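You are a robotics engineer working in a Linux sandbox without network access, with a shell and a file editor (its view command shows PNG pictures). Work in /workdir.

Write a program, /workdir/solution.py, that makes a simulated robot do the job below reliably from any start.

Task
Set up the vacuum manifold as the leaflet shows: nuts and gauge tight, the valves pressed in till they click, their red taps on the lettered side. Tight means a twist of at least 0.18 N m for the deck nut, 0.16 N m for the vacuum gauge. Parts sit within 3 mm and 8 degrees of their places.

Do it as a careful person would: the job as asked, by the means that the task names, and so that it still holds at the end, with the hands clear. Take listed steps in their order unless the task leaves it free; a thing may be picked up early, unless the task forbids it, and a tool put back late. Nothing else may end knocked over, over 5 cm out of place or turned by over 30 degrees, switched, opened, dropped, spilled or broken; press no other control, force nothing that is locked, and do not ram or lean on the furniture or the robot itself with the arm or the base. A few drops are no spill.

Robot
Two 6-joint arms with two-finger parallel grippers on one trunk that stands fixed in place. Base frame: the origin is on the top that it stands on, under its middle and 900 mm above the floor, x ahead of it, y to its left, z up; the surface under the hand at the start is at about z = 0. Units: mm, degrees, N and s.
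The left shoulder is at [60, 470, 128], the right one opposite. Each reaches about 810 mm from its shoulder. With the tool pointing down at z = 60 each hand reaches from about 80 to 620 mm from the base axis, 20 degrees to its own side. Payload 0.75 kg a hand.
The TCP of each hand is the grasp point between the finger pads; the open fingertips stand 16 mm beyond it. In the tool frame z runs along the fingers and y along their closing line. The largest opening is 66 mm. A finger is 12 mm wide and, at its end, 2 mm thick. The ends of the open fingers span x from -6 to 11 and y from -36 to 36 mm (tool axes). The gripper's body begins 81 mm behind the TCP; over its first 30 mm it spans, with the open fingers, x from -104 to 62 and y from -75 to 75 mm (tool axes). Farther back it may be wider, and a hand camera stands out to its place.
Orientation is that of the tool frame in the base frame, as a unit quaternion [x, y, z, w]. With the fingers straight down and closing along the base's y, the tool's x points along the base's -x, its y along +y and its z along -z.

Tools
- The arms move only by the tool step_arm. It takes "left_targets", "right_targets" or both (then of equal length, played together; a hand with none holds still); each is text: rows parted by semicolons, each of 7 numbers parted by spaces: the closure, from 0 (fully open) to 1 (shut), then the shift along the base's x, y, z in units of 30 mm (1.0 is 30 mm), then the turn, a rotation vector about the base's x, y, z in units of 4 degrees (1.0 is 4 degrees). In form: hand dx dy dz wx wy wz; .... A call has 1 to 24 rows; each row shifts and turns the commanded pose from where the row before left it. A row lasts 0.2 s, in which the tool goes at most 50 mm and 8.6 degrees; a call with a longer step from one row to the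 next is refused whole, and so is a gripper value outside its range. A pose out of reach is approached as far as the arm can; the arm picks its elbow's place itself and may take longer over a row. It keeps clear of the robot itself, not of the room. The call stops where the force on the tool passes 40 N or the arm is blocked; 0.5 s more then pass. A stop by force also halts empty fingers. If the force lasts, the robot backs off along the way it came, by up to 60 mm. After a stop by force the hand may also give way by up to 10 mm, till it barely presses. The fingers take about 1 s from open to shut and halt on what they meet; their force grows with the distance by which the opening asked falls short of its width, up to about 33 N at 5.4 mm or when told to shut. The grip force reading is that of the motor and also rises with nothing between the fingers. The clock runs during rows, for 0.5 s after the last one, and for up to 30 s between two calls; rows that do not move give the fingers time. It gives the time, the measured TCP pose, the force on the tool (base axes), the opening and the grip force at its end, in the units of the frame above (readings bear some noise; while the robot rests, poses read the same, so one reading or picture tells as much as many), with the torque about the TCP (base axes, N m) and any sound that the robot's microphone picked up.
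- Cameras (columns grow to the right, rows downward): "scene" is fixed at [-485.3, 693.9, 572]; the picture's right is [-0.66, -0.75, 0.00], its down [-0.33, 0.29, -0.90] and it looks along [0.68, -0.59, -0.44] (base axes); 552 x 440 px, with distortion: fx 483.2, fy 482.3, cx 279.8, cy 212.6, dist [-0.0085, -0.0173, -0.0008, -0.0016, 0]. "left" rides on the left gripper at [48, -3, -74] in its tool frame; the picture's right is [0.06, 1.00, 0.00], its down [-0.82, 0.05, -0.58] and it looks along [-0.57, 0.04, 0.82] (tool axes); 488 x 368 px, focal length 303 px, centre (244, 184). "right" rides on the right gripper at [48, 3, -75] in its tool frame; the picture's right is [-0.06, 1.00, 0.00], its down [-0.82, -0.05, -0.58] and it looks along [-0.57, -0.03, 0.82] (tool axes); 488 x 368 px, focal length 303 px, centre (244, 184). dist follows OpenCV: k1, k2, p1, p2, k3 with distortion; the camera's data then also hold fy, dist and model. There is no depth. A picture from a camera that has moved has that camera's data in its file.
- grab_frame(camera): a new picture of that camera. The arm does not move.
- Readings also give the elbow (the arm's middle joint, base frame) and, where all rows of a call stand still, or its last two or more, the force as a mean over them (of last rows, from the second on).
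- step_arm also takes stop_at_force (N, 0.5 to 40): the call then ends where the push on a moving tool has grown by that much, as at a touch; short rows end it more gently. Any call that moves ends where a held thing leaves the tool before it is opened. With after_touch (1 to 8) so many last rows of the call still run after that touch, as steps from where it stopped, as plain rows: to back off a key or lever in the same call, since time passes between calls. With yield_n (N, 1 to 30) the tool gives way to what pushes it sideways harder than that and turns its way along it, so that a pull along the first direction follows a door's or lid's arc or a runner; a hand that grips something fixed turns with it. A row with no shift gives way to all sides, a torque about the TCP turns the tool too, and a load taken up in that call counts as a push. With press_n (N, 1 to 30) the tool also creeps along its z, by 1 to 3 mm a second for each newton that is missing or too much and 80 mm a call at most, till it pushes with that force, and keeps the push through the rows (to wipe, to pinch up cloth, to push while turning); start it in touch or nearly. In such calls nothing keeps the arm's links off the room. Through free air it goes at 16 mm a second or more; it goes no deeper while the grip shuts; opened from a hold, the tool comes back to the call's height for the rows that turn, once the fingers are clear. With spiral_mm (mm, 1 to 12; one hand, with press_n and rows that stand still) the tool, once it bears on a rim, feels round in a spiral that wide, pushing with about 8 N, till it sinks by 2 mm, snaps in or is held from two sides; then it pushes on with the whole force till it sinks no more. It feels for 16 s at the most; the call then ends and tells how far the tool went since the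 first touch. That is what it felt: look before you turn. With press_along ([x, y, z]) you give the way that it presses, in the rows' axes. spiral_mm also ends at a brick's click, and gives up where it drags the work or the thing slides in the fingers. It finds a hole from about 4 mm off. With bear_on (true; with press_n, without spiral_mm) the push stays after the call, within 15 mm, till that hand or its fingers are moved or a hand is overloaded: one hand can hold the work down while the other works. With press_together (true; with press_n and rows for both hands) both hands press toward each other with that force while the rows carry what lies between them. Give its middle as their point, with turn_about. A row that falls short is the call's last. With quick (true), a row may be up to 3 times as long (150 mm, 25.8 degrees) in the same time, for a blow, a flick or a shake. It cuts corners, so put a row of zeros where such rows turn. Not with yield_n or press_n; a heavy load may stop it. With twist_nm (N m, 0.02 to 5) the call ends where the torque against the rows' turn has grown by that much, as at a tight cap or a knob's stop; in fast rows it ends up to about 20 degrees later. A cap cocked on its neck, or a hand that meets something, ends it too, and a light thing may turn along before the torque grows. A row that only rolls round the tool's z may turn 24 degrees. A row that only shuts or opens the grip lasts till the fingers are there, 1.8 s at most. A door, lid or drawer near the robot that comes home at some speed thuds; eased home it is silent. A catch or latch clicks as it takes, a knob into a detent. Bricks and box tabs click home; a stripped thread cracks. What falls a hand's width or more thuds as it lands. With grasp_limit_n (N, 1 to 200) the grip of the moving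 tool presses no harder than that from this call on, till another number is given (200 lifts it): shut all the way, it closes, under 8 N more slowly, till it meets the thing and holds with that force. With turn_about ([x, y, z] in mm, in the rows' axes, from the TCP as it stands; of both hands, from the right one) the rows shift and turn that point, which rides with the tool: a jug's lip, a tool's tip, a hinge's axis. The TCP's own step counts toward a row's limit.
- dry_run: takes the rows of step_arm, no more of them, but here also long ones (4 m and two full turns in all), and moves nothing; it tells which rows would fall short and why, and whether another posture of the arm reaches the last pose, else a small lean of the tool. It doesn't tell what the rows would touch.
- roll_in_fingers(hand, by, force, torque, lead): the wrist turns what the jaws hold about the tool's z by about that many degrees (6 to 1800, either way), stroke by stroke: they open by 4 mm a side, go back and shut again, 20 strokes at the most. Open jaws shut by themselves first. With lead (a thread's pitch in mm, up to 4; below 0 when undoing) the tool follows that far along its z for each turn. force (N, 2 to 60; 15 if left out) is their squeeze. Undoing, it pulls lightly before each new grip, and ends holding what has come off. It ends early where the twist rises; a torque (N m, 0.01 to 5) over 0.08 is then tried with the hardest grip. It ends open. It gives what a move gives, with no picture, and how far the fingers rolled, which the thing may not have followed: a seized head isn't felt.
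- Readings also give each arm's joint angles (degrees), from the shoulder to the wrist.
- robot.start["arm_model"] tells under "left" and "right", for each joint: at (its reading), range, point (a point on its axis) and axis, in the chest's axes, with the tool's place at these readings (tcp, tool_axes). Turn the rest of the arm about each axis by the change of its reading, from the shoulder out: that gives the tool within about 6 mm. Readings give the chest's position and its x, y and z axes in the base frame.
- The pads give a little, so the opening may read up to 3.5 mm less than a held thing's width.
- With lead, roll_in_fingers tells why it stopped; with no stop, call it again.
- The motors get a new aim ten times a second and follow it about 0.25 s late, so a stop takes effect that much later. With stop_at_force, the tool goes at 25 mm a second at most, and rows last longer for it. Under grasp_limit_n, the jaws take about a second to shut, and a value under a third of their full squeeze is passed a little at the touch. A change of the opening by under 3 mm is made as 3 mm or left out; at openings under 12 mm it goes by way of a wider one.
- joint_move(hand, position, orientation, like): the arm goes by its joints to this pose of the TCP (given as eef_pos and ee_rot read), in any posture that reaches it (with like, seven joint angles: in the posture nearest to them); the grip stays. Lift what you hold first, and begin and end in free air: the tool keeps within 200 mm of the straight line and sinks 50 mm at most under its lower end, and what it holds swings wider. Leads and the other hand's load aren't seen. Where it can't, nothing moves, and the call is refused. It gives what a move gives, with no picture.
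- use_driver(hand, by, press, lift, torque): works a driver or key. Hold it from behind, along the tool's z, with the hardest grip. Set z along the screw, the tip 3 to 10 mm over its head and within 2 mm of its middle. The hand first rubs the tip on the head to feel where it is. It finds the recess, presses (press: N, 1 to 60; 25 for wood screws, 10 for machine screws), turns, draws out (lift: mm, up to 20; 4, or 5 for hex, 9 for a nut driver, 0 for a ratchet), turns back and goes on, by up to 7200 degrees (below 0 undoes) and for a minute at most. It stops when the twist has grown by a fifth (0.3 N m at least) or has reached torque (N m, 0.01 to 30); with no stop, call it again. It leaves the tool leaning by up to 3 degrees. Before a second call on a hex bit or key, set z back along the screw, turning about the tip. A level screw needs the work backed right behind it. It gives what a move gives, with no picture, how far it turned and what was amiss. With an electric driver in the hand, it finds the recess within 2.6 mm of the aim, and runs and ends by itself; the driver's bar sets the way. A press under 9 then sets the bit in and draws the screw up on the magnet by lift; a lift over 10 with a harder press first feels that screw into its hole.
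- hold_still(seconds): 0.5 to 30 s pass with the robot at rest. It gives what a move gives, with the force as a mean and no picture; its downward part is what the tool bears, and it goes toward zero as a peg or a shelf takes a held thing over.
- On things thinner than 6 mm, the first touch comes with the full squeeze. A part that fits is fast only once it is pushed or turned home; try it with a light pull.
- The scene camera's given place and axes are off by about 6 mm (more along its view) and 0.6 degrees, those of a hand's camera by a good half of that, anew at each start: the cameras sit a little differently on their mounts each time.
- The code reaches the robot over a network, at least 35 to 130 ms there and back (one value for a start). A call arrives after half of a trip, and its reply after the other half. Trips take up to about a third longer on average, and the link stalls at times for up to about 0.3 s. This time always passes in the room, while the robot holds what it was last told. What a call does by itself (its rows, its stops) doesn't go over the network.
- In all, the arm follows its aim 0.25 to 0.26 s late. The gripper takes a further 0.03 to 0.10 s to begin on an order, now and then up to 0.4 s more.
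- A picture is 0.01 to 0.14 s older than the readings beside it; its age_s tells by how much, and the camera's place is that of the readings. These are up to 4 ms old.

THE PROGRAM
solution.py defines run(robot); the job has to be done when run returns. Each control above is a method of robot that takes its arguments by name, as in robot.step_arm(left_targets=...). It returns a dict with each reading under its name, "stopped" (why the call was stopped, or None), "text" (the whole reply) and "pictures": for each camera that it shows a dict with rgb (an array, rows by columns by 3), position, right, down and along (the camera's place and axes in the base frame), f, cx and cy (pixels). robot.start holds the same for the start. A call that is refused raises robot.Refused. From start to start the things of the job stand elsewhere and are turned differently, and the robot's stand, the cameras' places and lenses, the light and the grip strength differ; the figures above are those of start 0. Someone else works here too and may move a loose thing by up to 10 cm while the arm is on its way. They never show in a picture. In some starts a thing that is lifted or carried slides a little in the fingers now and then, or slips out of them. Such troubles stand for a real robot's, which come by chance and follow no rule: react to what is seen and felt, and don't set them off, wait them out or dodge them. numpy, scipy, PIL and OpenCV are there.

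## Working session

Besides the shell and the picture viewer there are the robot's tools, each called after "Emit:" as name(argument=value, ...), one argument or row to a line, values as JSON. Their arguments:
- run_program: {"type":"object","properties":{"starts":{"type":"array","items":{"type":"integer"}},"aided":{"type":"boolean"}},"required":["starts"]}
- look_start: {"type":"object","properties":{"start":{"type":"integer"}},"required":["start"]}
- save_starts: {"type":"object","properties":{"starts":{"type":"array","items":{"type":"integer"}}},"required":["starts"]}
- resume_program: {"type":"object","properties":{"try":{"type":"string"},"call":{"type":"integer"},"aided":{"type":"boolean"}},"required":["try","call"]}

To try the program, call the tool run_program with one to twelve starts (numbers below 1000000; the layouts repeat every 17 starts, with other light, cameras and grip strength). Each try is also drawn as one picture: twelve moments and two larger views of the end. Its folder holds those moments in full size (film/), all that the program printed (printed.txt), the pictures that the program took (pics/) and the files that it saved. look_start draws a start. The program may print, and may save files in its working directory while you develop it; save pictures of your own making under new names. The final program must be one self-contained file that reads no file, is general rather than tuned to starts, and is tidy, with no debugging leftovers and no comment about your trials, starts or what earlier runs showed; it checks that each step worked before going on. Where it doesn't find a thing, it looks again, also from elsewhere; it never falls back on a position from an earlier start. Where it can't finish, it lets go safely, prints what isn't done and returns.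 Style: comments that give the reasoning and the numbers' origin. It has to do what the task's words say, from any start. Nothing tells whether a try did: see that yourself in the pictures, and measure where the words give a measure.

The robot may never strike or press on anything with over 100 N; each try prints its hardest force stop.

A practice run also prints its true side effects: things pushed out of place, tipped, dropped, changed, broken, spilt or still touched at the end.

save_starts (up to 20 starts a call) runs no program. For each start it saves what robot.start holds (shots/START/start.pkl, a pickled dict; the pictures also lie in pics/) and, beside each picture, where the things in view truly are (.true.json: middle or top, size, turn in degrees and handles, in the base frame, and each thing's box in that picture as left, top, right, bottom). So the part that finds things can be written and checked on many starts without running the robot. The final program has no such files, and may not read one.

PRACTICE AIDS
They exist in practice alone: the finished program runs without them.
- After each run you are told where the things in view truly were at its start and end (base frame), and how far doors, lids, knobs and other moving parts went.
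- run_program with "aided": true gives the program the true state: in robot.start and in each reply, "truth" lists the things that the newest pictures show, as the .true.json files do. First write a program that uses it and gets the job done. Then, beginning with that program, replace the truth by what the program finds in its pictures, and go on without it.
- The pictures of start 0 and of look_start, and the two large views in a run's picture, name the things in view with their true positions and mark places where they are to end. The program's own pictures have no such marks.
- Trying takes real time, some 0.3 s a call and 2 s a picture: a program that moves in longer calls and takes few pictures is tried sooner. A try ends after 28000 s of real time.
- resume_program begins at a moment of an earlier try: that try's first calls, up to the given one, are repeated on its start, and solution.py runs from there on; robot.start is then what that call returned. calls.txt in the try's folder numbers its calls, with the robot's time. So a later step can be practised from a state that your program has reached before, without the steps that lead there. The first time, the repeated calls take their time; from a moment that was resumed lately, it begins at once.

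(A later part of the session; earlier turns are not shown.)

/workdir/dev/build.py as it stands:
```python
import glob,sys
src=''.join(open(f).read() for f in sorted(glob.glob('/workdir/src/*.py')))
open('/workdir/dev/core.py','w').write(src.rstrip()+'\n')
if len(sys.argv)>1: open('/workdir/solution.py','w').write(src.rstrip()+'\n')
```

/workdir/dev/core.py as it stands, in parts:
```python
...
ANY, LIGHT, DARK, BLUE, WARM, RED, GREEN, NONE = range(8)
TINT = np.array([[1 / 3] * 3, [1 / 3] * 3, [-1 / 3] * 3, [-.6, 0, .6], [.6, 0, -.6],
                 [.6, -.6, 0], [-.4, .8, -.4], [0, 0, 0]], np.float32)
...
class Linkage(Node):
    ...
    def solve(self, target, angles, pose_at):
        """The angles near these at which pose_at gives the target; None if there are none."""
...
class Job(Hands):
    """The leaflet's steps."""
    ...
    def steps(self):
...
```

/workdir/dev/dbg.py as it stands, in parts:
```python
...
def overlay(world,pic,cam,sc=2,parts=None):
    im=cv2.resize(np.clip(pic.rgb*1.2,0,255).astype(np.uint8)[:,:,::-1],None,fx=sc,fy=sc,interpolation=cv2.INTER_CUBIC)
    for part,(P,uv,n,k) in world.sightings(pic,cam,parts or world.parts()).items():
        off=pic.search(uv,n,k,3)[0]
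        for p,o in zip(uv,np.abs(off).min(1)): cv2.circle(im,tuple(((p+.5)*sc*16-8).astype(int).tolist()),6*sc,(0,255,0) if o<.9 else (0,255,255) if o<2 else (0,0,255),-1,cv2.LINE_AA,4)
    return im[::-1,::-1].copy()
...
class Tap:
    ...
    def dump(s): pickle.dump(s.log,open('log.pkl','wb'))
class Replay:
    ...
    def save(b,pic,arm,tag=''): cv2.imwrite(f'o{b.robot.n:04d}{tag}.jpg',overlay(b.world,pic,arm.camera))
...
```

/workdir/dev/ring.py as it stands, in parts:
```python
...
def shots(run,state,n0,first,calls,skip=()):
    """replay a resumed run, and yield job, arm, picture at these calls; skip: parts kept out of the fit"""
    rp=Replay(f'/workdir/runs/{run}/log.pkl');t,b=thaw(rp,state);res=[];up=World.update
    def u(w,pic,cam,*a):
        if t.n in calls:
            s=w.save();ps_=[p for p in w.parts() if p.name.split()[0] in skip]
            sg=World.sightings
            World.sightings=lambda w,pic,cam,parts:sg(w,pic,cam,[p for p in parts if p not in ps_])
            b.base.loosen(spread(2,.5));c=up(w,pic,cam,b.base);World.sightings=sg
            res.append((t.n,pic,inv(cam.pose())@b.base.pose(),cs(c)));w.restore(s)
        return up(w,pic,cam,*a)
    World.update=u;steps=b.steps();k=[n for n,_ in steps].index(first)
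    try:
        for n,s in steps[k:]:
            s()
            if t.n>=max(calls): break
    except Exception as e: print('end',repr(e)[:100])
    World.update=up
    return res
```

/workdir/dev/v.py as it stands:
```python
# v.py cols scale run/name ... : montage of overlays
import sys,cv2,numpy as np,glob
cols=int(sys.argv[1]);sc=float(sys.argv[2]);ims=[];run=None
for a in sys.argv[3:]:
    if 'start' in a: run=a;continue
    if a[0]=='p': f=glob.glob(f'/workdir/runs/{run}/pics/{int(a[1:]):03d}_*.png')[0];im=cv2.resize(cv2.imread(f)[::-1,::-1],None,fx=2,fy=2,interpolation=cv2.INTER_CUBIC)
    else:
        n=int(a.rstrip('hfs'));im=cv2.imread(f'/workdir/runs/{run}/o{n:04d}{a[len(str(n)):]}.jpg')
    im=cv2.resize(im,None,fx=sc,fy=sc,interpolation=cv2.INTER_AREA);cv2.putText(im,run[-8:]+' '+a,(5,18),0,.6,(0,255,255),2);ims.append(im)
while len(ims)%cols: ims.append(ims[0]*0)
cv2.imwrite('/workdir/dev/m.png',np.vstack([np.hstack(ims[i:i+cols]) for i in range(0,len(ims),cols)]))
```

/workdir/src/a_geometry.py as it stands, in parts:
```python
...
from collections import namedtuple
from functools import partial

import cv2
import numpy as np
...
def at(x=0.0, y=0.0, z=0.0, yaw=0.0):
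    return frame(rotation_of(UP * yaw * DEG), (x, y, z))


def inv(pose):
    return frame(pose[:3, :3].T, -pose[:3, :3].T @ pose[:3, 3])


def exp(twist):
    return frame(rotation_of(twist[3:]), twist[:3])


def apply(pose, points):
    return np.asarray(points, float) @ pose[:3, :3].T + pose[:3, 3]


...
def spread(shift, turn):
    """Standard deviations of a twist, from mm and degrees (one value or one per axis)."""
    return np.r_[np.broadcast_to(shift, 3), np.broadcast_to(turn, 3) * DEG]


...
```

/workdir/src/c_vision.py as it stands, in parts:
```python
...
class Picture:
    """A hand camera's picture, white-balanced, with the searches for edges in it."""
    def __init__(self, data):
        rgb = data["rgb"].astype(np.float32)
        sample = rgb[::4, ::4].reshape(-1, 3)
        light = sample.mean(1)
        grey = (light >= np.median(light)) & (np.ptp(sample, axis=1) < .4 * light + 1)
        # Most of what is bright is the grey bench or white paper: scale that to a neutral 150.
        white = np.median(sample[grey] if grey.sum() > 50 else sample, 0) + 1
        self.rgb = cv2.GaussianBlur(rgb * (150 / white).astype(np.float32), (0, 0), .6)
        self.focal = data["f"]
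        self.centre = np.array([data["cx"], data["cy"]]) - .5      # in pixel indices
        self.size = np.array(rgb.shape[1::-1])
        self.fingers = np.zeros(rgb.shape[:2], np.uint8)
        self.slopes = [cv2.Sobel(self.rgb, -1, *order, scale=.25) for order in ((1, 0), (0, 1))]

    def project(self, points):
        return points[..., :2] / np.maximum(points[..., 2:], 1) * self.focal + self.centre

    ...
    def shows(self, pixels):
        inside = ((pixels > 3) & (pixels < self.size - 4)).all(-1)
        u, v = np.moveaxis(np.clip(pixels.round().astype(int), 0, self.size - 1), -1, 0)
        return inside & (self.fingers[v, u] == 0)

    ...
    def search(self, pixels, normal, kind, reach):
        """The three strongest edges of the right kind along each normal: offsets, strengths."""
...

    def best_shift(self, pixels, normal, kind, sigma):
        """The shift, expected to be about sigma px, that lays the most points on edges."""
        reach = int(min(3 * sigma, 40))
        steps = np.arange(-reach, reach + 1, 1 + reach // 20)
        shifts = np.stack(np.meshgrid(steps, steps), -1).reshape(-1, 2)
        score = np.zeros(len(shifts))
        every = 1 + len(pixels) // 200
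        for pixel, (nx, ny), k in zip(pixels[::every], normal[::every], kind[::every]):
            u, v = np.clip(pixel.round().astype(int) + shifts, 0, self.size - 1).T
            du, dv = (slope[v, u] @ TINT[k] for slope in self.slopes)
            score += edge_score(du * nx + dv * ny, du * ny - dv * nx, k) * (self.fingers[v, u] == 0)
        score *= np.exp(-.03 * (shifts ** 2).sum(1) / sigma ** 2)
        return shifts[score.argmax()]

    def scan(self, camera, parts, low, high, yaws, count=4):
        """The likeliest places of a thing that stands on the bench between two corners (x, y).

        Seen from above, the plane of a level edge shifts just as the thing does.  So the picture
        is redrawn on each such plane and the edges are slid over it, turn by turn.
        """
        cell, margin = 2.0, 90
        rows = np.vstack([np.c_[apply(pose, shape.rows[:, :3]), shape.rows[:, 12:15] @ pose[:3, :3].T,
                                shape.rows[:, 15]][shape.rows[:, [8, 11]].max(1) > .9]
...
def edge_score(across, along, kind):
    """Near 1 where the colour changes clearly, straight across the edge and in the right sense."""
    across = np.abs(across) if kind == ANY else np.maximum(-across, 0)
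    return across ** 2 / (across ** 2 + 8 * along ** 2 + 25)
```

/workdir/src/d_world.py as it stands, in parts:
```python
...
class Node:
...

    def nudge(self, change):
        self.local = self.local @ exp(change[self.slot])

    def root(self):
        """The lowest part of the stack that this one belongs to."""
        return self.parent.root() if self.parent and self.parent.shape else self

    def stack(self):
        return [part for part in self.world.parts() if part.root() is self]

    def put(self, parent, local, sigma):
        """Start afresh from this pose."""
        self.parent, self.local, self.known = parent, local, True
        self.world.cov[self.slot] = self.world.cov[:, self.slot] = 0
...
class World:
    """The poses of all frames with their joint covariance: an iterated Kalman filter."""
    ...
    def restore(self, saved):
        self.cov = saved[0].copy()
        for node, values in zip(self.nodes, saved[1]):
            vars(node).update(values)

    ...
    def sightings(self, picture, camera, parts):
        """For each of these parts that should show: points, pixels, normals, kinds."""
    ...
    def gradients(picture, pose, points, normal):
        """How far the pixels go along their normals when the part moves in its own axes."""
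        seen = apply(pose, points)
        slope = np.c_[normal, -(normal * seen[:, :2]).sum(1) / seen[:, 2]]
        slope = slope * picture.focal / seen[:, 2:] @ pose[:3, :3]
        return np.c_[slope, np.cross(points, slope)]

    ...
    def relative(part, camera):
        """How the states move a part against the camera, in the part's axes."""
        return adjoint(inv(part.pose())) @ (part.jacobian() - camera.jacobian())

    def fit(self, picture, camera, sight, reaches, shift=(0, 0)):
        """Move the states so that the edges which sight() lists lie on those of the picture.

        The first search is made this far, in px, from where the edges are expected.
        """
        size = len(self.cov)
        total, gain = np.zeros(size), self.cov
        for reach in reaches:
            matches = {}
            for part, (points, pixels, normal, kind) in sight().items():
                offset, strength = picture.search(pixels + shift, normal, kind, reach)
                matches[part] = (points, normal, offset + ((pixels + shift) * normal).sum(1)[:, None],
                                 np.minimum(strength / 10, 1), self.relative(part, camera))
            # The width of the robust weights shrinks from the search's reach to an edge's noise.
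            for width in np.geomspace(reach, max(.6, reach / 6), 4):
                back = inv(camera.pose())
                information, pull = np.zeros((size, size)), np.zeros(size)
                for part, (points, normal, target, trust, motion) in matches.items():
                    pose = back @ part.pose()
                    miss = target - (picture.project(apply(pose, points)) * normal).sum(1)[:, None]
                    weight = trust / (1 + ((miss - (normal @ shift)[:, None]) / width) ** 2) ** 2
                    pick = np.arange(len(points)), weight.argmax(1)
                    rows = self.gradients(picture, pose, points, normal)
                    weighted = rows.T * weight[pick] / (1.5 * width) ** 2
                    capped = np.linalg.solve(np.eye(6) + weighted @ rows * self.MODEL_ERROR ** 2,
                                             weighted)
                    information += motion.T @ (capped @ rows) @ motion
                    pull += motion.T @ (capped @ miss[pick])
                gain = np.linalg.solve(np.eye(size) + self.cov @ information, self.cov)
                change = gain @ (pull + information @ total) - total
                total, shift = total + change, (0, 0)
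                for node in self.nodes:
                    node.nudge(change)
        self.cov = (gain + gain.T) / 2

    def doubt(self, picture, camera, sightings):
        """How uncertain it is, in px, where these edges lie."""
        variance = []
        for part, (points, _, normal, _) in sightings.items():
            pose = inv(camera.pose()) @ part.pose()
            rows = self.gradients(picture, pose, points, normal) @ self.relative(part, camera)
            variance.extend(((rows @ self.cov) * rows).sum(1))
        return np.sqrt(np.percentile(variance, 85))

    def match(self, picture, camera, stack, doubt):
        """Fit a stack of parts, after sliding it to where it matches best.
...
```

```bash
cd /workdir && cat > dev/slides.py <<'E'
import sys,re,glob,numpy as np
for d in sorted(glob.glob('/workdir/runs/'+sys.argv[1]+'*')):
    last=None;out=[]
    for l in open(d+'/log.txt'):
        if 'PICKED' in l: last=None
        m=re.match(r'(\d+) t\d+ . hold (.*?):.* in tool \[(.*)\] tilt ([\d.]+)',l)
        if m:
            v=np.array([float(x) for x in m[3].split()]+[float(m[4])])
            if last is not None and (np.abs(v-last)/[1.2,1.2,1.2,2]).max()>1: out.append('%s %s %s'%(m[1],m[2],(v-last).round(1)))
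            last=v
    print(d[-10:],out)
E
python dev/slides.py 035; sed -n '/===== trough/,$p' runs/035_start1/log.txt | cut -c1-200; sed -n '/===== gauge/,$p' runs/035_start6/log.txt | cut -c1-200
```

```text
035_start1 []
035_start2 []
035_start3 []
035_start4 []
035_start5 []
035_start6 []
===== trough
12 t34 l look 
12 t34 l find waste trough NO
15 t38 l look gauge:105/112
15 t38 l find waste trough (279.0 -114.8 0.0 yaw 7.2 tilt 0.0)
18 t42 l look trough:463/495 frack:83/84 f2:42/60 f3:75/100 f4:54/70 n2:39/55
20 t44 l look trough:360/410 frack:88/88 f2:23/44 f3:93/132 f4:40/57
25 t50 l approach miss [ 0.38  0.33  1.68  0.01 -0.01  0.07]
26 t52 l stop_a=12 tips [ 278.45 -118.81   36.65] F [ 0.5 -2.   3. ] Tz -0.05 j6 16 w 36.1  
28 t54 l PICKED waste trough w 11.2 heading -83 lean 21
30 t55 l hold waste trough:231/271 in tool [19.33  0.03 50.07] tilt 21.0 w 11.2
32 t61 l hold waste trough:246/270 in tool [19.33  0.07 49.97] tilt 20.8 w 11.2
33 t61 l look trough:254/270 base:32/36
35 t63 l hold waste trough:249/271 in tool [19.3   0.12 49.99] tilt 20.8 w 11.2
40 t69 l approach miss [ 0.38  0.47  0.16 -0.17 -0.24  0.06]
41 t72 l stop_a=6 tips [241.93 167.18  86.82] F [-0.8  3.8 -0.9] Tz -0.06 j6 -95 w 11.8 row 8: F  
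42 t73 l stop_a=6 tips [241.58 167.42  86.64] F [ 0.2  2.2 -0.5] Tz -0.1 j6 -95 w 11.8 row 5: F  
42 t73 l lower -> height 35.0 miss [-0.01  0.92]
45 t76 l look deck:235/238 vrack:26/26 v4:27/34
45 t76 l NOT SEATED waste trough:8/259 [0. 0. 0. 0. 0. 0.] base (241.5 135.0 -0.1 yaw -79.1 tilt 0.0)
TROUBLE the waste trough does not sit right
  File "/workdir/dev/core.py", line 1459, in <lambda>
    ("trough", lambda: self.lay(self.trough, at(BODY_X, 0, 14), 46, 90, (0, 0))),
                       ~~~~~~~~^^^^^^^^^^^^^^^^^^^^^^^^^^^^^^^^^^^^^^^^^^^^^^^^
  File "/workdir/dev/core.py", line 1405, in lay
    raise Trouble(f"the {part.name} does not sit right")

===== gauge
431 t647 r look frack:80/80 f3:71/98 f4:33/52 base:130/162
431 t647 r find gauge NO
435 t655 r look base:259/336 deck:306/314 n1:11/14 n2:65/72
435 t655 r find gauge NO
437 t659 r look base:374/415 deck:300/332 n1:6/10 n2:52/69
437 t659 r find gauge NO
440 t667 r look base:307/374 deck:136/143 frack:57/59 f1:6/8 f2:21/28
440 t667 r find gauge NO
442 t672 r look base:349/380 deck:280/296 n1:25/41 n2:47/57 gauge:55/108 vrack:39/40
442 t672 r find gauge NO
444 t675 r look base:305/322 deck:196/241 n1:9/9 n2:40/48 frack:143/147 f1:82/98 f2:69/93 f3:73/95 f4:73/96 gauge:49/97
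444 t675 r find gauge NO
446 t677 r look base:261/274 deck:108/146 n2:36/40 frack:123/123 f1:69/84 f2:61/78 f3:69/80 f4:64/79
446 t677 r find gauge NO
448 t682 r look frack:48/56 f4:94/123
448 t682 r find gauge (348.2 -334.4 0.0 yaw -0.5 tilt 0.0)
451 t685 r look gauge:189/220 frack:39/39 f4:7/8
453 t687 r look gauge:195/233
458 t693 r approach miss [-0.17  0.5  -0.63  0.1  -0.18 -0.05]
459 t695 r stop_a=12 tips [ 350.7  -338.17   13.81] F [-1.5  0.4  2.4] Tz 0.01 j6 21 w 62.0  
461 t697 r PICKED gauge w 42.2 heading 1 lean 0
463 t699 r hold gauge:138/169 in tool [ 1.84  0.39 31.37] tilt 0.5 w 42.2
465 t704 r hold gauge:158/171 in tool [ 1.73  0.28 31.56] tilt 0.5 w 42.2
466 t704 r look base:204/207 deck:263/263 n2:69/101 gauge:151/171
468 t706 r hold gauge:157/172 in tool [ 1.67  0.24 31.56] tilt 0.5 w 42.2
473 t713 r approach miss [ 0.03  0.57  1.85  0.3  -0.09  0.11]
474 t714 r stop_a=6 tips [237.76  19.31  77.6 ] F [-2.9 -6.4 -2.2] Tz -0.01 j6 -40 w 42.2 row 4: F  
475 t716 r stop_a=6 tips [237.97  19.23  76.  ] F [ -3.7 -10.   -3.4] Tz -0.01 j6 -41 w 42.2 row 5: F  
476 t717 r stop_a=6 tips [238.07  19.11  76.11] F [-4.3 -9.3 -3.8] Tz -0.05 j6 -40 w 42.2 row 4: F  
476 t717 r lower -> height 6.3 miss [-0.13 -1.34]
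479 t720 r hold gauge:155/171 in tool [ 1.69  0.22 31.55] tilt 0.5 w 42.2
484 t726 r approach miss [0.56 0.59 3.29 0.6  0.09 0.1 ]
489 t732 r approach miss [-0.19 -0.91 -1.68  0.05  0.05  0.06]
494 t737 r approach miss [-0.28  0.24  1.25  0.1  -0.17  0.02]
495 t739 r stop_a=6 tips [237.72  20.41  74.81] F [-4.1 -9.4 -4.2] Tz -0.02 j6 -40 w 42.2 row 4: F  
496 t740 r stop_a=6 tips [237.76  20.42  73.8 ] F [-3.4 -8.3 -4.2] Tz 0.05 j6 -40 w 42.2 row 6: F  
497 t743 r stop_a=6 tips [238.15  21.09  69.7 ] F [-2.5 -9.2 -6.7] Tz 0.03 j6 -40 w 42.2 row 6: F  
497 t743 r lower -> height -0.2 miss [ 0.08 -0.13]
500 t745 r look base:99/108 deck:71/71 gauge:233/247 n2:62/113 frack:43/44 f1:17/27
505 t750 r approach miss [ 0.51 -0.4  -0.77  0.06  0.03  0.12]
508 t756 r twist_=0.12 tips [234.58  14.36  64.84] F [-4.7 -7.3 -0.8] Tz 0.08 j6 159 w 42.6  
511 t760 r look frack:44/45
511 t760 r find manifold base NO
515 t770 r look base:392/445 deck:447/461 gauge:91/157 n1:52/64 n2:73/90
515 t770 r find manifold base (188.8 151.8 0.0 yaw -71.3 tilt 0.0)
518 t778 r look base:77/87 deck:67/71 gauge:217/237 n2:59/104 frack:48/48 f1:72/97
523 t784 r approach miss [-0.49  0.46  2.42  0.35  0.1   0.22]
526 t790 r twist_=0.12 tips [230.8   12.5   67.68] F [-4.6 -9.6 -1.2] Tz 0.04 j6 159 w 42.9  
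529 t794 r look frack:42/42 f1:2/7
529 t794 r find manifold base NO
533 t804 r look base:388/427 deck:465/480 gauge:77/153 n1:54/63 n2:68/88
533 t804 r find manifold base (186.7 150.7 0.0 yaw -72.1 tilt 0.0)
536 t813 r look base:74/82 deck:59/64 gauge:211/234 n2:48/90 frack:50/50 f1:76/106
541 t818 r approach miss [-0.69 -1.7  -0.82 -0.07  0.18  0.36]
547 t826 r approach miss [ 1.07  0.98  5.33  0.91 -0.29  0.08]
553 t833 r approach miss [ 0.17  0.19  0.22  0.17 -0.12 -0.07]
556 t839 r twist_=0.12 tips [230.75  13.55  65.6 ] F [ -4.  -11.1   0.5] Tz 0.03 j6 160 w 42.9  
559 t844 r look base:91/98 deck:61/63 gauge:226/247 n2:31/64 frack:44/45
561 t849 r twist_=0.12 tips [230.08  13.13  62.59] F [-2.5 -7.6 -0.4] Tz 0.03 j6 159 w 42.6  
564 t854 r look base:89/99 deck:63/63 gauge:227/246 n2:35/66 frack:39/40
569 t859 r approach miss [ 0.36 -0.15 -0.03  0.02  0.26  0.06]
575 t867 r approach miss [ 0.57  0.12  1.83  0.58 -0.25 -0.02]
TROUBLE the right arm: stopped in row 8 (right hand): the force on the tool passed its limit at 42 N (the readings are from after the stop); the commanded pose is now the measured one
  File "/workdir/dev/core.py", line 1464, in <lambda>
    steps.append(("gauge", lambda: self.fasten(self.right, self.gauge, at(POST_X, 0, POST_TOP), 5.5, 180, (45, 0), 16)))
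                                   ~~~~~~~~~~~^^^^^^^^^^^^^^^^^^^^^^^^^^^^^^^^^^^^^^^^^^^^^^^^^^^^^^^^^^^^^^^^^^^^^^^^
  File "/workdir/dev/core.py", line 1411, in fasten
    self.screw(arm, part, seat, tips)
    ~~~~~~~~~~^^^^^^^^^^^^^^^^^^^^^^^
  File "/workdir/dev/core.py", line 1378, in screw
    regrip(-160, 18)
    ~~~~~~^^^^^^^^^^
  File "/workdir/dev/core.py", line 1371, in regrip
    arm.approach(grip())
    ~~~~~~~~~~~~^^^^^^^^
  File "/workdir/dev/dbg.py", line 78, in g
    r=f(self,*a,**k)
  File "/workdir/dev/core.py", line 928, in approach
    self.glide(aim @ inv(at(*point)))
    ~~~~~~~~~~^^^^^^^^^^^^^^^^^^^^^^^
  File "/workdir/dev/core.py", line 910, in glide
    return self.play(self.line([target], step), **options)
           ~~~~~~~~~^^^^^^^^^^^^^^^^^^^^^^^^^^^^^^^^^^^^^^
  File "/workdir/dev/core.py", line 875, in play
    return self.send(steps, **options)
           ~~~~~~~~~^^^^^^^^^^^^^^^^^^
  File "/workdir/dev/dbg.py", line 78, in g
    r=f(self,*a,**k)
  File "/workdir/dev/core.py", line 862, in send
    raise Trouble(f"the {self.side} arm: {stopped}")
```

```bash
cd /workdir && for d in runs/035_*; do echo $d $(stat -c %y $d/core_used.py | cut -c12-19) $(stat -c %y $d/log.txt | cut -c12-19) $(wc -l < $d/calls.txt); done; python dev/v.py 3 0.6 035_start6 442 444 500 511 529 564; nproc
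```

```text
runs/035_start1 20:36:58 20:38:49 45
runs/035_start2 20:37:13 21:15:29 929
runs/035_start3 20:36:57 21:13:10 861
runs/035_start4 20:36:58 21:11:34 911
runs/035_start5 20:37:15 21:10:42 854
runs/035_start6 20:36:58 20:57:12 581
2
```

View /workdir/dev/m.png

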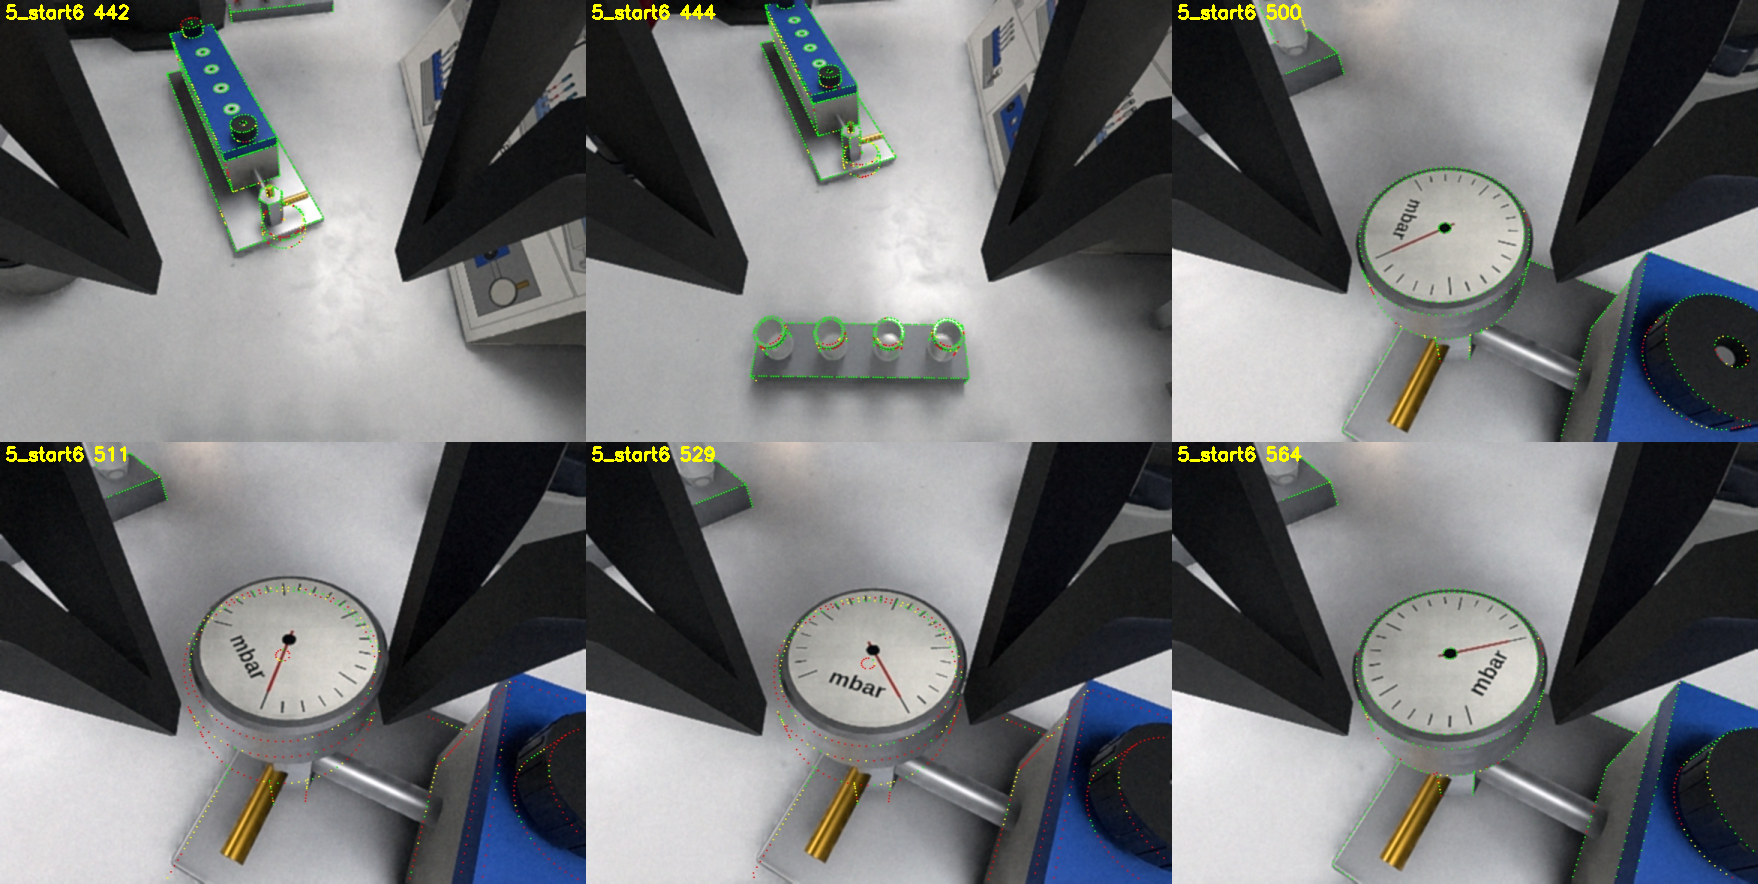

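```bash
cd /workdir && sed -n 1,24p runs/035_start6/log.txt | cut -c1-200; cat > dev/replay.py <<'E'
# replay.py run : re-run the logged program and pickle (world, camera, picture data) before every update/match for offline tests
import sys,importlib.util,pickle,time,os
run=sys.argv[1]
spec=importlib.util.spec_from_file_location('core',f'/workdir/runs/{run}/core_used.py');core=importlib.util.module_from_spec(spec);sys.modules['core']=core;spec.loader.exec_module(core)
sys.path.insert(0,'/workdir/dev')
from dbg import *
rp=Replay(f'/workdir/runs/{run}/log.pkl');b=core.Job(rp)
os.makedirs(f'/workdir/cases/{run}',exist_ok=True)
upd=core.World.update
def update(w,pic,cam,wanted=None,ignored=None):
    b.robot=b.left.robot=b.right.robot=None
    pickle.dump((b,cam,wanted,ignored,pic.fingers),open(f'/workdir/cases/{run}/{rp.n}.pkl','wb'))
    b.robot=b.left.robot=b.right.robot=rp
    return upd(w,pic,cam,wanted,ignored)
core.World.update=update
t=time.process_time()
try:
    for name,step in b.steps(): step()
except Exception as e: print('END',repr(e)[:100])
print(run,rp.n,time.process_time()-t)
E
for k in 6 4; do OMP_NUM_THREADS=1 OPENBLAS_NUM_THREADS=1 python dev/replay.py 035_start$k & done; wait; du -sh cases
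```

```text
===== survey
2 t4 r look 
2 t4 r find waste trough (210.1 -83.6 0.0 yaw -3.7 tilt 0.0)
2 t4 r find funnel rack NO
2 t4 r find gauge (248.5 0.1 -0.0 yaw -0.1 tilt 0.0)
2 t4 r find nut 1 NO
2 t4 r find nut 2 NO
4 t8 r look trough:339/347
4 t8 r find funnel rack (242.5 -221.2 -0.0 yaw -3.2 tilt 0.0)
4 t8 r find nut 1 (101.3 -221.8 -0.0 yaw 4.3 tilt 0.0)
4 t8 r find nut 2 (361.9 -214.4 -0.0 yaw -0.0 tilt 0.0)
7 t17 l look 
7 t17 l find manifold base (204.2 148.0 0.0 yaw -66.9 tilt 0.0)
7 t17 l find deck NO
7 t17 l find valve rack NO
9 t25 l look 
9 t25 l find deck (326.1 390.0 -0.0 yaw 6.3 tilt 0.0)
9 t25 l find valve rack NO
11 t32 l look deck:47/47
11 t32 l find valve rack (263.5 500.7 0.0 yaw 8.4 tilt 0.0)
== state survey call 11
===== trough
15 t41 l look 
15 t41 l find waste trough NO
END Trouble('the right arm: stopped in row 8 (right hand): the force on the tool passed its limit at 42 
035_start6 581 47.479974926
END Trouble('cannot find the manifold base')
035_start4 911 83.067059743
240M	cases
```

```bash
cd /workdir && export OMP_NUM_THREADS=1 OPENBLAS_NUM_THREADS=1; (for k in 1 2; do python dev/replay.py 035_start$k; done) & (for k in 3 5; do python dev/replay.py 035_start$k; done) ; wait; du -sh cases; df -h /workdir | tail -1; cp dev/core.py dev/core_old.py
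```

```text
END Trouble('the waste trough does not sit right')
035_start1 45 13.777483687
END Trouble('the funnel 3 does not sit right')
035_start3 861 75.882026964
035_start2 929 82.314436985
035_start5 854 72.075191569
712M	cases
/dev/vda        252G  4.1G   78G   5% /
```

```bash
cd /workdir && python - <<'E'
import re
p='src/c_vision.py';s=open(p).read()
s=s.replace('''        self.slopes = [cv2.Sobel(self.rgb, -1, *order, scale=.25) for order in ((1, 0), (0, 1))]
''','''        self.slopes = [cv2.Sobel(self.rgb, -1, *order, scale=.25) @ TINT.T for order in ((1, 0), (0, 1))]
''')
a=s.index('    def best_shift');b=s.index('    def scan')
s=s[:a]+'''    def rate(self, pixels, normal, kind):
        """The edge scores of points; the pixels may hold many tries of them, one in each row."""
        u, v = np.moveaxis(np.clip(pixels.round().astype(int), 0, self.size - 1), -1, 0)
        (du, dv), (nx, ny) = (slope[v, u, kind] for slope in self.slopes), normal.T.astype(np.float32)
        return edge_score(du * nx + dv * ny, du * ny - dv * nx, kind) * (self.fingers[v, u] == 0)

'''+s[b:]
s=s.replace("across = np.abs(across) if kind == ANY else np.maximum(-across, 0)","across = np.where(kind == ANY, np.abs(across), np.maximum(-across, 0))")
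open(p,'w').write(s)

p='src/d_world.py';s=open(p).read()
s=s.replace('''    def fit(self, picture, camera, sight, reaches, shift=(0, 0)):
        """Move the states so that the edges which sight() lists lie on those of the picture.

        The first search is made this far, in px, from where the edges are expected.
        """
        size = len(self.cov)
        total, gain = np.zeros(size), self.cov
''','''    def nudge(self, change):
        for node in self.nodes:
            node.nudge(change)

    def fit(self, picture, camera, sight, reaches, guess=0):
        """Move the states so that the edges which sight() lists lie on those of the picture.

        It begins at a guess of that move, and searches the edges within each reach (px) in turn.
        """
        size = len(self.cov)
        total, gain = np.zeros(size) + guess, self.cov
        self.nudge(total)
''')
s=s.replace("picture.search(pixels + shift, normal, kind, reach)","picture.search(pixels, normal, kind, reach)").replace("((pixels + shift) * normal)","(pixels * normal)")
s=s.replace("((miss - (normal @ shift)[:, None]) / width)","(miss / width)")
s=s.replace('''                total, shift = total + change, (0, 0)
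                for node in self.nodes:
                    node.nudge(change)
''','''                total += change
                self.nudge(change)
''')
a=s.index('    def doubt');
s=s[:a]+'''    def guesses(self, picture, camera, sightings, count):
        """Moves of the states that lay a stack on the picture's edges, the best first.

        The three ways in which its place in the picture is least certain are tried on a grid.
        """
        body = next(iter(sightings))
        pose, motion = inv(camera.pose()) @ body.pose(), self.relative(body, camera)
        points = np.vstack([apply(inv(body.pose()) @ part.pose(), seen[0]) for part, seen in sightings.items()])
        pixels, normal, kind = (np.concatenate([seen[k] for seen in sightings.values()]) for k in (1, 2, 3))
        every = slice(None, None, 1 + len(points) // 120)
        points, pixels, normal, kind = points[every], pixels[every], normal[every], kind[every]
        own = np.linalg.cholesky(motion @ self.cov @ motion.T + np.diag(spread(.01, .01) ** 2))
        flow = np.stack([self.gradients(picture, pose, points, np.tile(axis, (len(points), 1)))
                         for axis in np.eye(2)], 1).reshape(-1, 6) @ own
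        _, sizes, ways = np.linalg.svd(flow / len(points) ** .5, full_matrices=False)
        spans = np.minimum(3 * sizes[:3], 60)
        step = max(1.5, (np.prod(2 * spans + 2) / 15000) ** (1 / 3))
        grid = np.stack(np.meshgrid(*(np.arange(-(span // step), span // step + 1) * step for span in spans)), -1)
        grid = grid.reshape(-1, 3)
        grid = grid[np.square(grid / sizes[:3]).sum(1) < 10]
        tries = grid / sizes[:3] @ ways[:3]
        score = picture.rate(pixels + (tries @ flow.T).reshape(len(tries), -1, 2), normal, kind).sum(1)
        score *= np.exp(-.03 * np.square(tries).sum(1))
        for _ in range(count):
            best = score.argmax()
            if score[best] > 0:
                yield self.cov @ motion.T @ np.linalg.solve(own.T, tries[best])
            score[np.linalg.norm(grid - grid[best], axis=1) < 5] = 0

    def doubt(self, picture, camera, sightings):
        """How uncertain it is, in px, where these edges lie."""
        variance = []
        for part, (points, _, normal, _) in sightings.items():
            pose = inv(camera.pose()) @ part.pose()
            rows = self.gradients(picture, pose, points, normal) @ self.relative(part, camera)
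            variance.extend(((rows @ self.cov) * rows).sum(1))
        return np.sqrt(np.percentile(variance, 85))

    def match(self, picture, camera, stack, enough=.5):
        """Fit a stack of parts, after sliding it to where it matches best.

        Returns the parts' agreement; if that is poor, nothing is learnt and None is returned.
        """
        sight = partial(self.sightings, picture, camera, stack)
        seen = sight()
        if not seen:
            return None
        saved, best = self.save(), (enough, None, self.save())
        # A wide search copes with a wrong turn or distance, a narrow one with edges close together.
        for guess, reaches in product(list(self.guesses(picture, camera, seen, 2)), ((4, 3, 2), (2, 2, 2))):
            self.restore(saved)
            self.fit(picture, camera, sight, reaches, guess)
            counts = self.agreement(picture, camera, stack)
            shown, met = sum(counts.values(), np.array([1e-9, 0]))
            if met / shown > best[0]:
                best = (met / shown, counts, self.save())
            if best[0] > .72:
                break
        self.restore(best[2])
        return best[1]

    def agreement(self, picture, camera, parts):
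        """For each part: how many of its points should show, and how many lie on an edge."""
        counts = {}
        for part, (_, pixels, normal, kind) in self.sightings(picture, camera, parts).items():
            offset = picture.search(pixels, normal, kind, 3)[0]
            offset = np.take_along_axis(offset, np.abs(offset).argmin(1)[:, None], 1)
            met = (np.abs(offset[:, 0]) < .9) & (picture.rate(pixels + offset * normal, normal, kind) > RATE)
            counts[part] = np.array([len(pixels), met.sum()])
        return counts

    def update(self, picture, camera, wanted=None, ignored=None):
        """Learn from a picture, stack by stack; returns the agreement of the parts that fit."""
        stacks, counts = {}, {}
        parts = [part for part in self.parts() if part is not ignored]
        for part, seen in self.sightings(picture, camera, parts).items():
            stacks.setdefault(part.root(), {})[part] = seen
        sizes = {root: sum(len(seen[0]) for seen in stack.values()) for root, stack in stacks.items()}
        for root in sorted(stacks, key=sizes.get, reverse=True):
            doubt = self.doubt(picture, camera, stacks[root])
            seen = apply(inv(camera.pose()) @ root.pose(), root.shape.rows[:, :3])
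            share = picture.shows(picture.project(seen)).mean()
            # A glimpse of a thing can fit in a wrong place, so it only counts where well foreseen.
            if sizes[root] >= 30 and doubt < (40 if share > .6 or root is wanted else 8):
                counts.update(self.match(picture, camera, list(stacks[root])) or {})
        return counts


RATE = .2
'''
open(p,'w').write(s)
p='src/a_geometry.py';s=open(p).read()
s=s.replace("from functools import partial\n","from functools import partial\nfrom itertools import product\n")
open(p,'w').write(s)
E
python dev/build.py
cat > dev/t_bench.py <<'E'
import sys,glob,pickle,time; sys.path.insert(0,'/workdir/dev')
from dbg import *
logs={}
def load(f):
    run,n=f.split('/')[-2],int(f.split('/')[-1][:-4])
    if run not in logs: logs.clear();logs[run]=pickle.load(open(f'/workdir/runs/{run}/log.pkl','rb'))
    b,cam,wanted,ignored,fing=pickle.load(open(f,'rb'))
    arm=b.left if cam is b.left.camera else b.right
    pic=Picture(logs[run][n][2]['pictures'][arm.side]);pic.fingers=fing
    return b,arm,pic,wanted,ignored
def ratios(w,pic,cam,stack):
    out=[]
    for r in (-1,.1,.2,.3,.4):
        core.RATE=r;c=sum(w.agreement(pic,cam,stack).values(),np.array([1e-9,0]));out.append(c[1]/c[0])
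    core.RATE=-1
    return [c[0]]+out
if __name__=='__main__':
    rng=np.random.default_rng(0);core.RATE=-1;rows=[]
    for f in sorted(glob.glob('/workdir/cases/035_start[%s]/*.pkl'%sys.argv[1]))[::int(sys.argv[2])]:
        b,arm,pic,wanted,ignored=load(f);w=b.world
        if not wanted or ignored: continue
        s0=w.save();t=time.time();c=w.update(pic,arm.camera,wanted);t=time.time()-t
        if wanted not in c: print('MISS',f[-18:],wanted.name);continue
        pos=ratios(w,pic,arm.camera,wanted.stack())
        neg=[]
        for k in range(2):
            w.restore(s0);a=rng.uniform(0,6.3);d=rng.uniform(35,100)
            wanted.local=at(d*np.cos(a),d*np.sin(a))@wanted.local@at(yaw=rng.normal()*10)
            if w.match(pic,arm.camera,wanted.stack(),0): neg.append(ratios(w,pic,arm.camera,wanted.stack()))
        rows.append((f,wanted.name,t,pos,neg))
    pickle.dump(rows,open(f'/workdir/dev/bench{sys.argv[1]}.pkl','wb'))
E
export OMP_NUM_THREADS=1 OPENBLAS_NUM_THREADS=1; time (python dev/t_bench.py 123 1 & python dev/t_bench.py 456 1; wait)
python - <<'E'
import pickle,numpy as np
np.set_printoptions(precision=2,suppress=True,linewidth=200)
rows=pickle.load(open('dev/bench123.pkl','rb'))+pickle.load(open('dev/bench456.pkl','rb'))
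print(len(rows),np.mean([r[2] for r in rows]))
for name in sorted({r[1].split(' ')[0] for r in rows}):
    P=np.array([r[3] for r in rows if r[1].startswith(name)]);N=np.array([n for r in rows if r[1].startswith(name) for n in r[4] if n[0]>=30])
    print(name,len(P),'pos min',P.min(0),'5%',np.percentile(P,5,0),'med',np.median(P,0));print('     neg',len(N),'max',N.max(0),'95%',np.percentile(N,95,0))
E
```

```text
MISS /035_start1/12.pkl waste trough
MISS /035_start1/35.pkl manifold base
MISS /035_start2/16.pkl waste trough
MISS /035_start2/39.pkl manifold base
MISS /035_start2/69.pkl manifold base
MISS 035_start3/210.pkl nut 2
MISS /035_start3/57.pkl manifold base
MISS 035_start3/849.pkl manifold base
MISS /035_start3/87.pkl manifold base
MISS /035_start4/37.pkl manifold base
MISS /035_start4/66.pkl manifold base
MISS 035_start4/891.pkl manifold base
MISS /035_start5/14.pkl waste trough
MISS /035_start5/37.pkl manifold base
MISS /035_start5/66.pkl manifold base
MISS 035_start6/103.pkl nut 1
MISS /035_start6/39.pkl manifold base
MISS 035_start6/431.pkl gauge
MISS /035_start6/83.pkl manifold base
451 0.25070775268876105
deck 10 pos min [340.     0.98   0.98   0.97   0.97   0.96] 5% [344.05   0.98   0.98   0.98   0.98   0.97] med [374.   1.   1.   1.   1.   1.]
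     neg 19 max [531.     0.86   0.86   0.86   0.86   0.86] 95% [488.7    0.31   0.31   0.31   0.31   0.31]
funnel 48 pos min [145.     0.79   0.75   0.74   0.72   0.69] 5% [147.05   0.81   0.79   0.77   0.74   0.72] med [377.     0.89   0.87   0.86   0.84   0.82]
     neg 88 max [814.     0.55   0.52   0.51   0.49   0.46] 95% [602.45   0.33   0.29   0.25   0.24   0.22]
gauge 10 pos min [221.     0.75   0.75   0.74   0.71   0.68] 5% [222.35   0.75   0.75   0.74   0.72   0.7 ] med [230.5    0.87   0.87   0.86   0.84   0.82]
     neg 16 max [243.     0.33   0.32   0.31   0.28   0.23] 95% [239.25   0.22   0.2    0.19   0.16   0.13]
manifold 250 pos min [37.    0.66  0.64  0.62  0.6   0.58] 5% [238.     0.73   0.72   0.71   0.69   0.67] med [583.5    0.85   0.84   0.83   0.81   0.79]
     neg 479 max [1630.      0.93    0.91    0.91    0.91    0.91] 95% [1119.1     0.32    0.29    0.27    0.24    0.22]
nut 52 pos min [102.     0.71   0.71   0.69   0.68   0.65] 5% [104.55   0.74   0.73   0.72   0.71   0.67] med [127.5    0.82   0.81   0.8    0.77   0.75]
     neg 54 max [143.     0.66   0.66   0.64   0.57   0.49] 95% [142.35   0.27   0.25   0.18   0.17   0.16]
valve 64 pos min [198.     0.79   0.77   0.75   0.72   0.69] 5% [205.35   0.84   0.82   0.79   0.77   0.74] med [477.     0.89   0.89   0.87   0.85   0.83]
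     neg 124 max [825.     0.76   0.75   0.74   0.72   0.71] 95% [712.95   0.33   0.32   0.31   0.31   0.3 ]
waste 17 pos min [358.     0.79   0.78   0.77   0.76   0.76] 5% [371.6    0.79   0.79   0.78   0.77   0.76] med [453.     0.86   0.85   0.85   0.84   0.83]
     neg 29 max [502.     0.82   0.82   0.82   0.82   0.82] 95% [444.6    0.52   0.5    0.49   0.48   0.47]
real	4m56.097s
user	9m7.828s
sys	0m1.691s
```

```bash
cd /workdir && cat > dev/t_case.py <<'E'
import sys; sys.path.insert(0,'/workdir/dev')
from t_bench import *
ims=[]
for a in sys.argv[1:]:
    b,arm,pic,wanted,ignored=load('/workdir/cases/035_start%s.pkl'%a);w=b.world
    wanted=wanted or b.base
    seen=w.sightings(pic,arm.camera,wanted.stack())
    print(a,wanted.name,'doubt',w.doubt(pic,arm.camera,seen) if seen else None,{p.name:len(s[0]) for p,s in seen.items()})
    before=overlay(w,pic,arm.camera,1);was=wanted.pose();c=w.update(pic,arm.camera,wanted);print('  ',cs(c),gap(was,wanted.pose())/spread(1,1))
    ims+=[before,overlay(w,pic,arm.camera,1)]
cv2.imwrite('/workdir/dev/m.png',grid(ims,4))
E
python dev/t_case.py 1/12 5/14 3/210 6/103 6/511 6/529
```

```text
1/12 waste trough doubt 40.33053077002566 {'waste trough': 444}
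    [0. 0. 0. 0. 0. 0.]
5/14 waste trough doubt 39.88133478227278 {'waste trough': 462}
    [0. 0. 0. 0. 0. 0.]
3/210 nut 2 doubt 5.5560079058688405 {'nut 2': 131}
   funnel rack:124/131 funnel 1:79/102 funnel 2:17/25 [-0.08  0.07  0.   -0.   -0.    0.02]
6/103 nut 1 doubt 6.354856920853604 {'nut 1': 137}
   funnel rack:35/39 funnel 1:3/16 [ 0.12 -0.14  0.    0.    0.    0.01]
6/511 manifold base doubt 10.175889922957206 {'manifold base': 95, 'deck': 63, 'gauge': 232, 'nut 2': 61}
   manifold base:88/115 deck:45/59 gauge:204/227 nut 2:34/64 funnel rack:44/45 [-1.99 -1.71 -0.02 -0.   -0.   -0.82]
6/529 manifold base doubt 9.821415532728022 {'manifold base': 96, 'deck': 65, 'gauge': 242, 'nut 2': 66}
   manifold base:92/110 deck:64/65 gauge:221/239 nut 2:37/73 funnel rack:41/42 funnel 1:0/7 [-1.43 -1.51 -0.02  0.02 -0.   -0.98]
```

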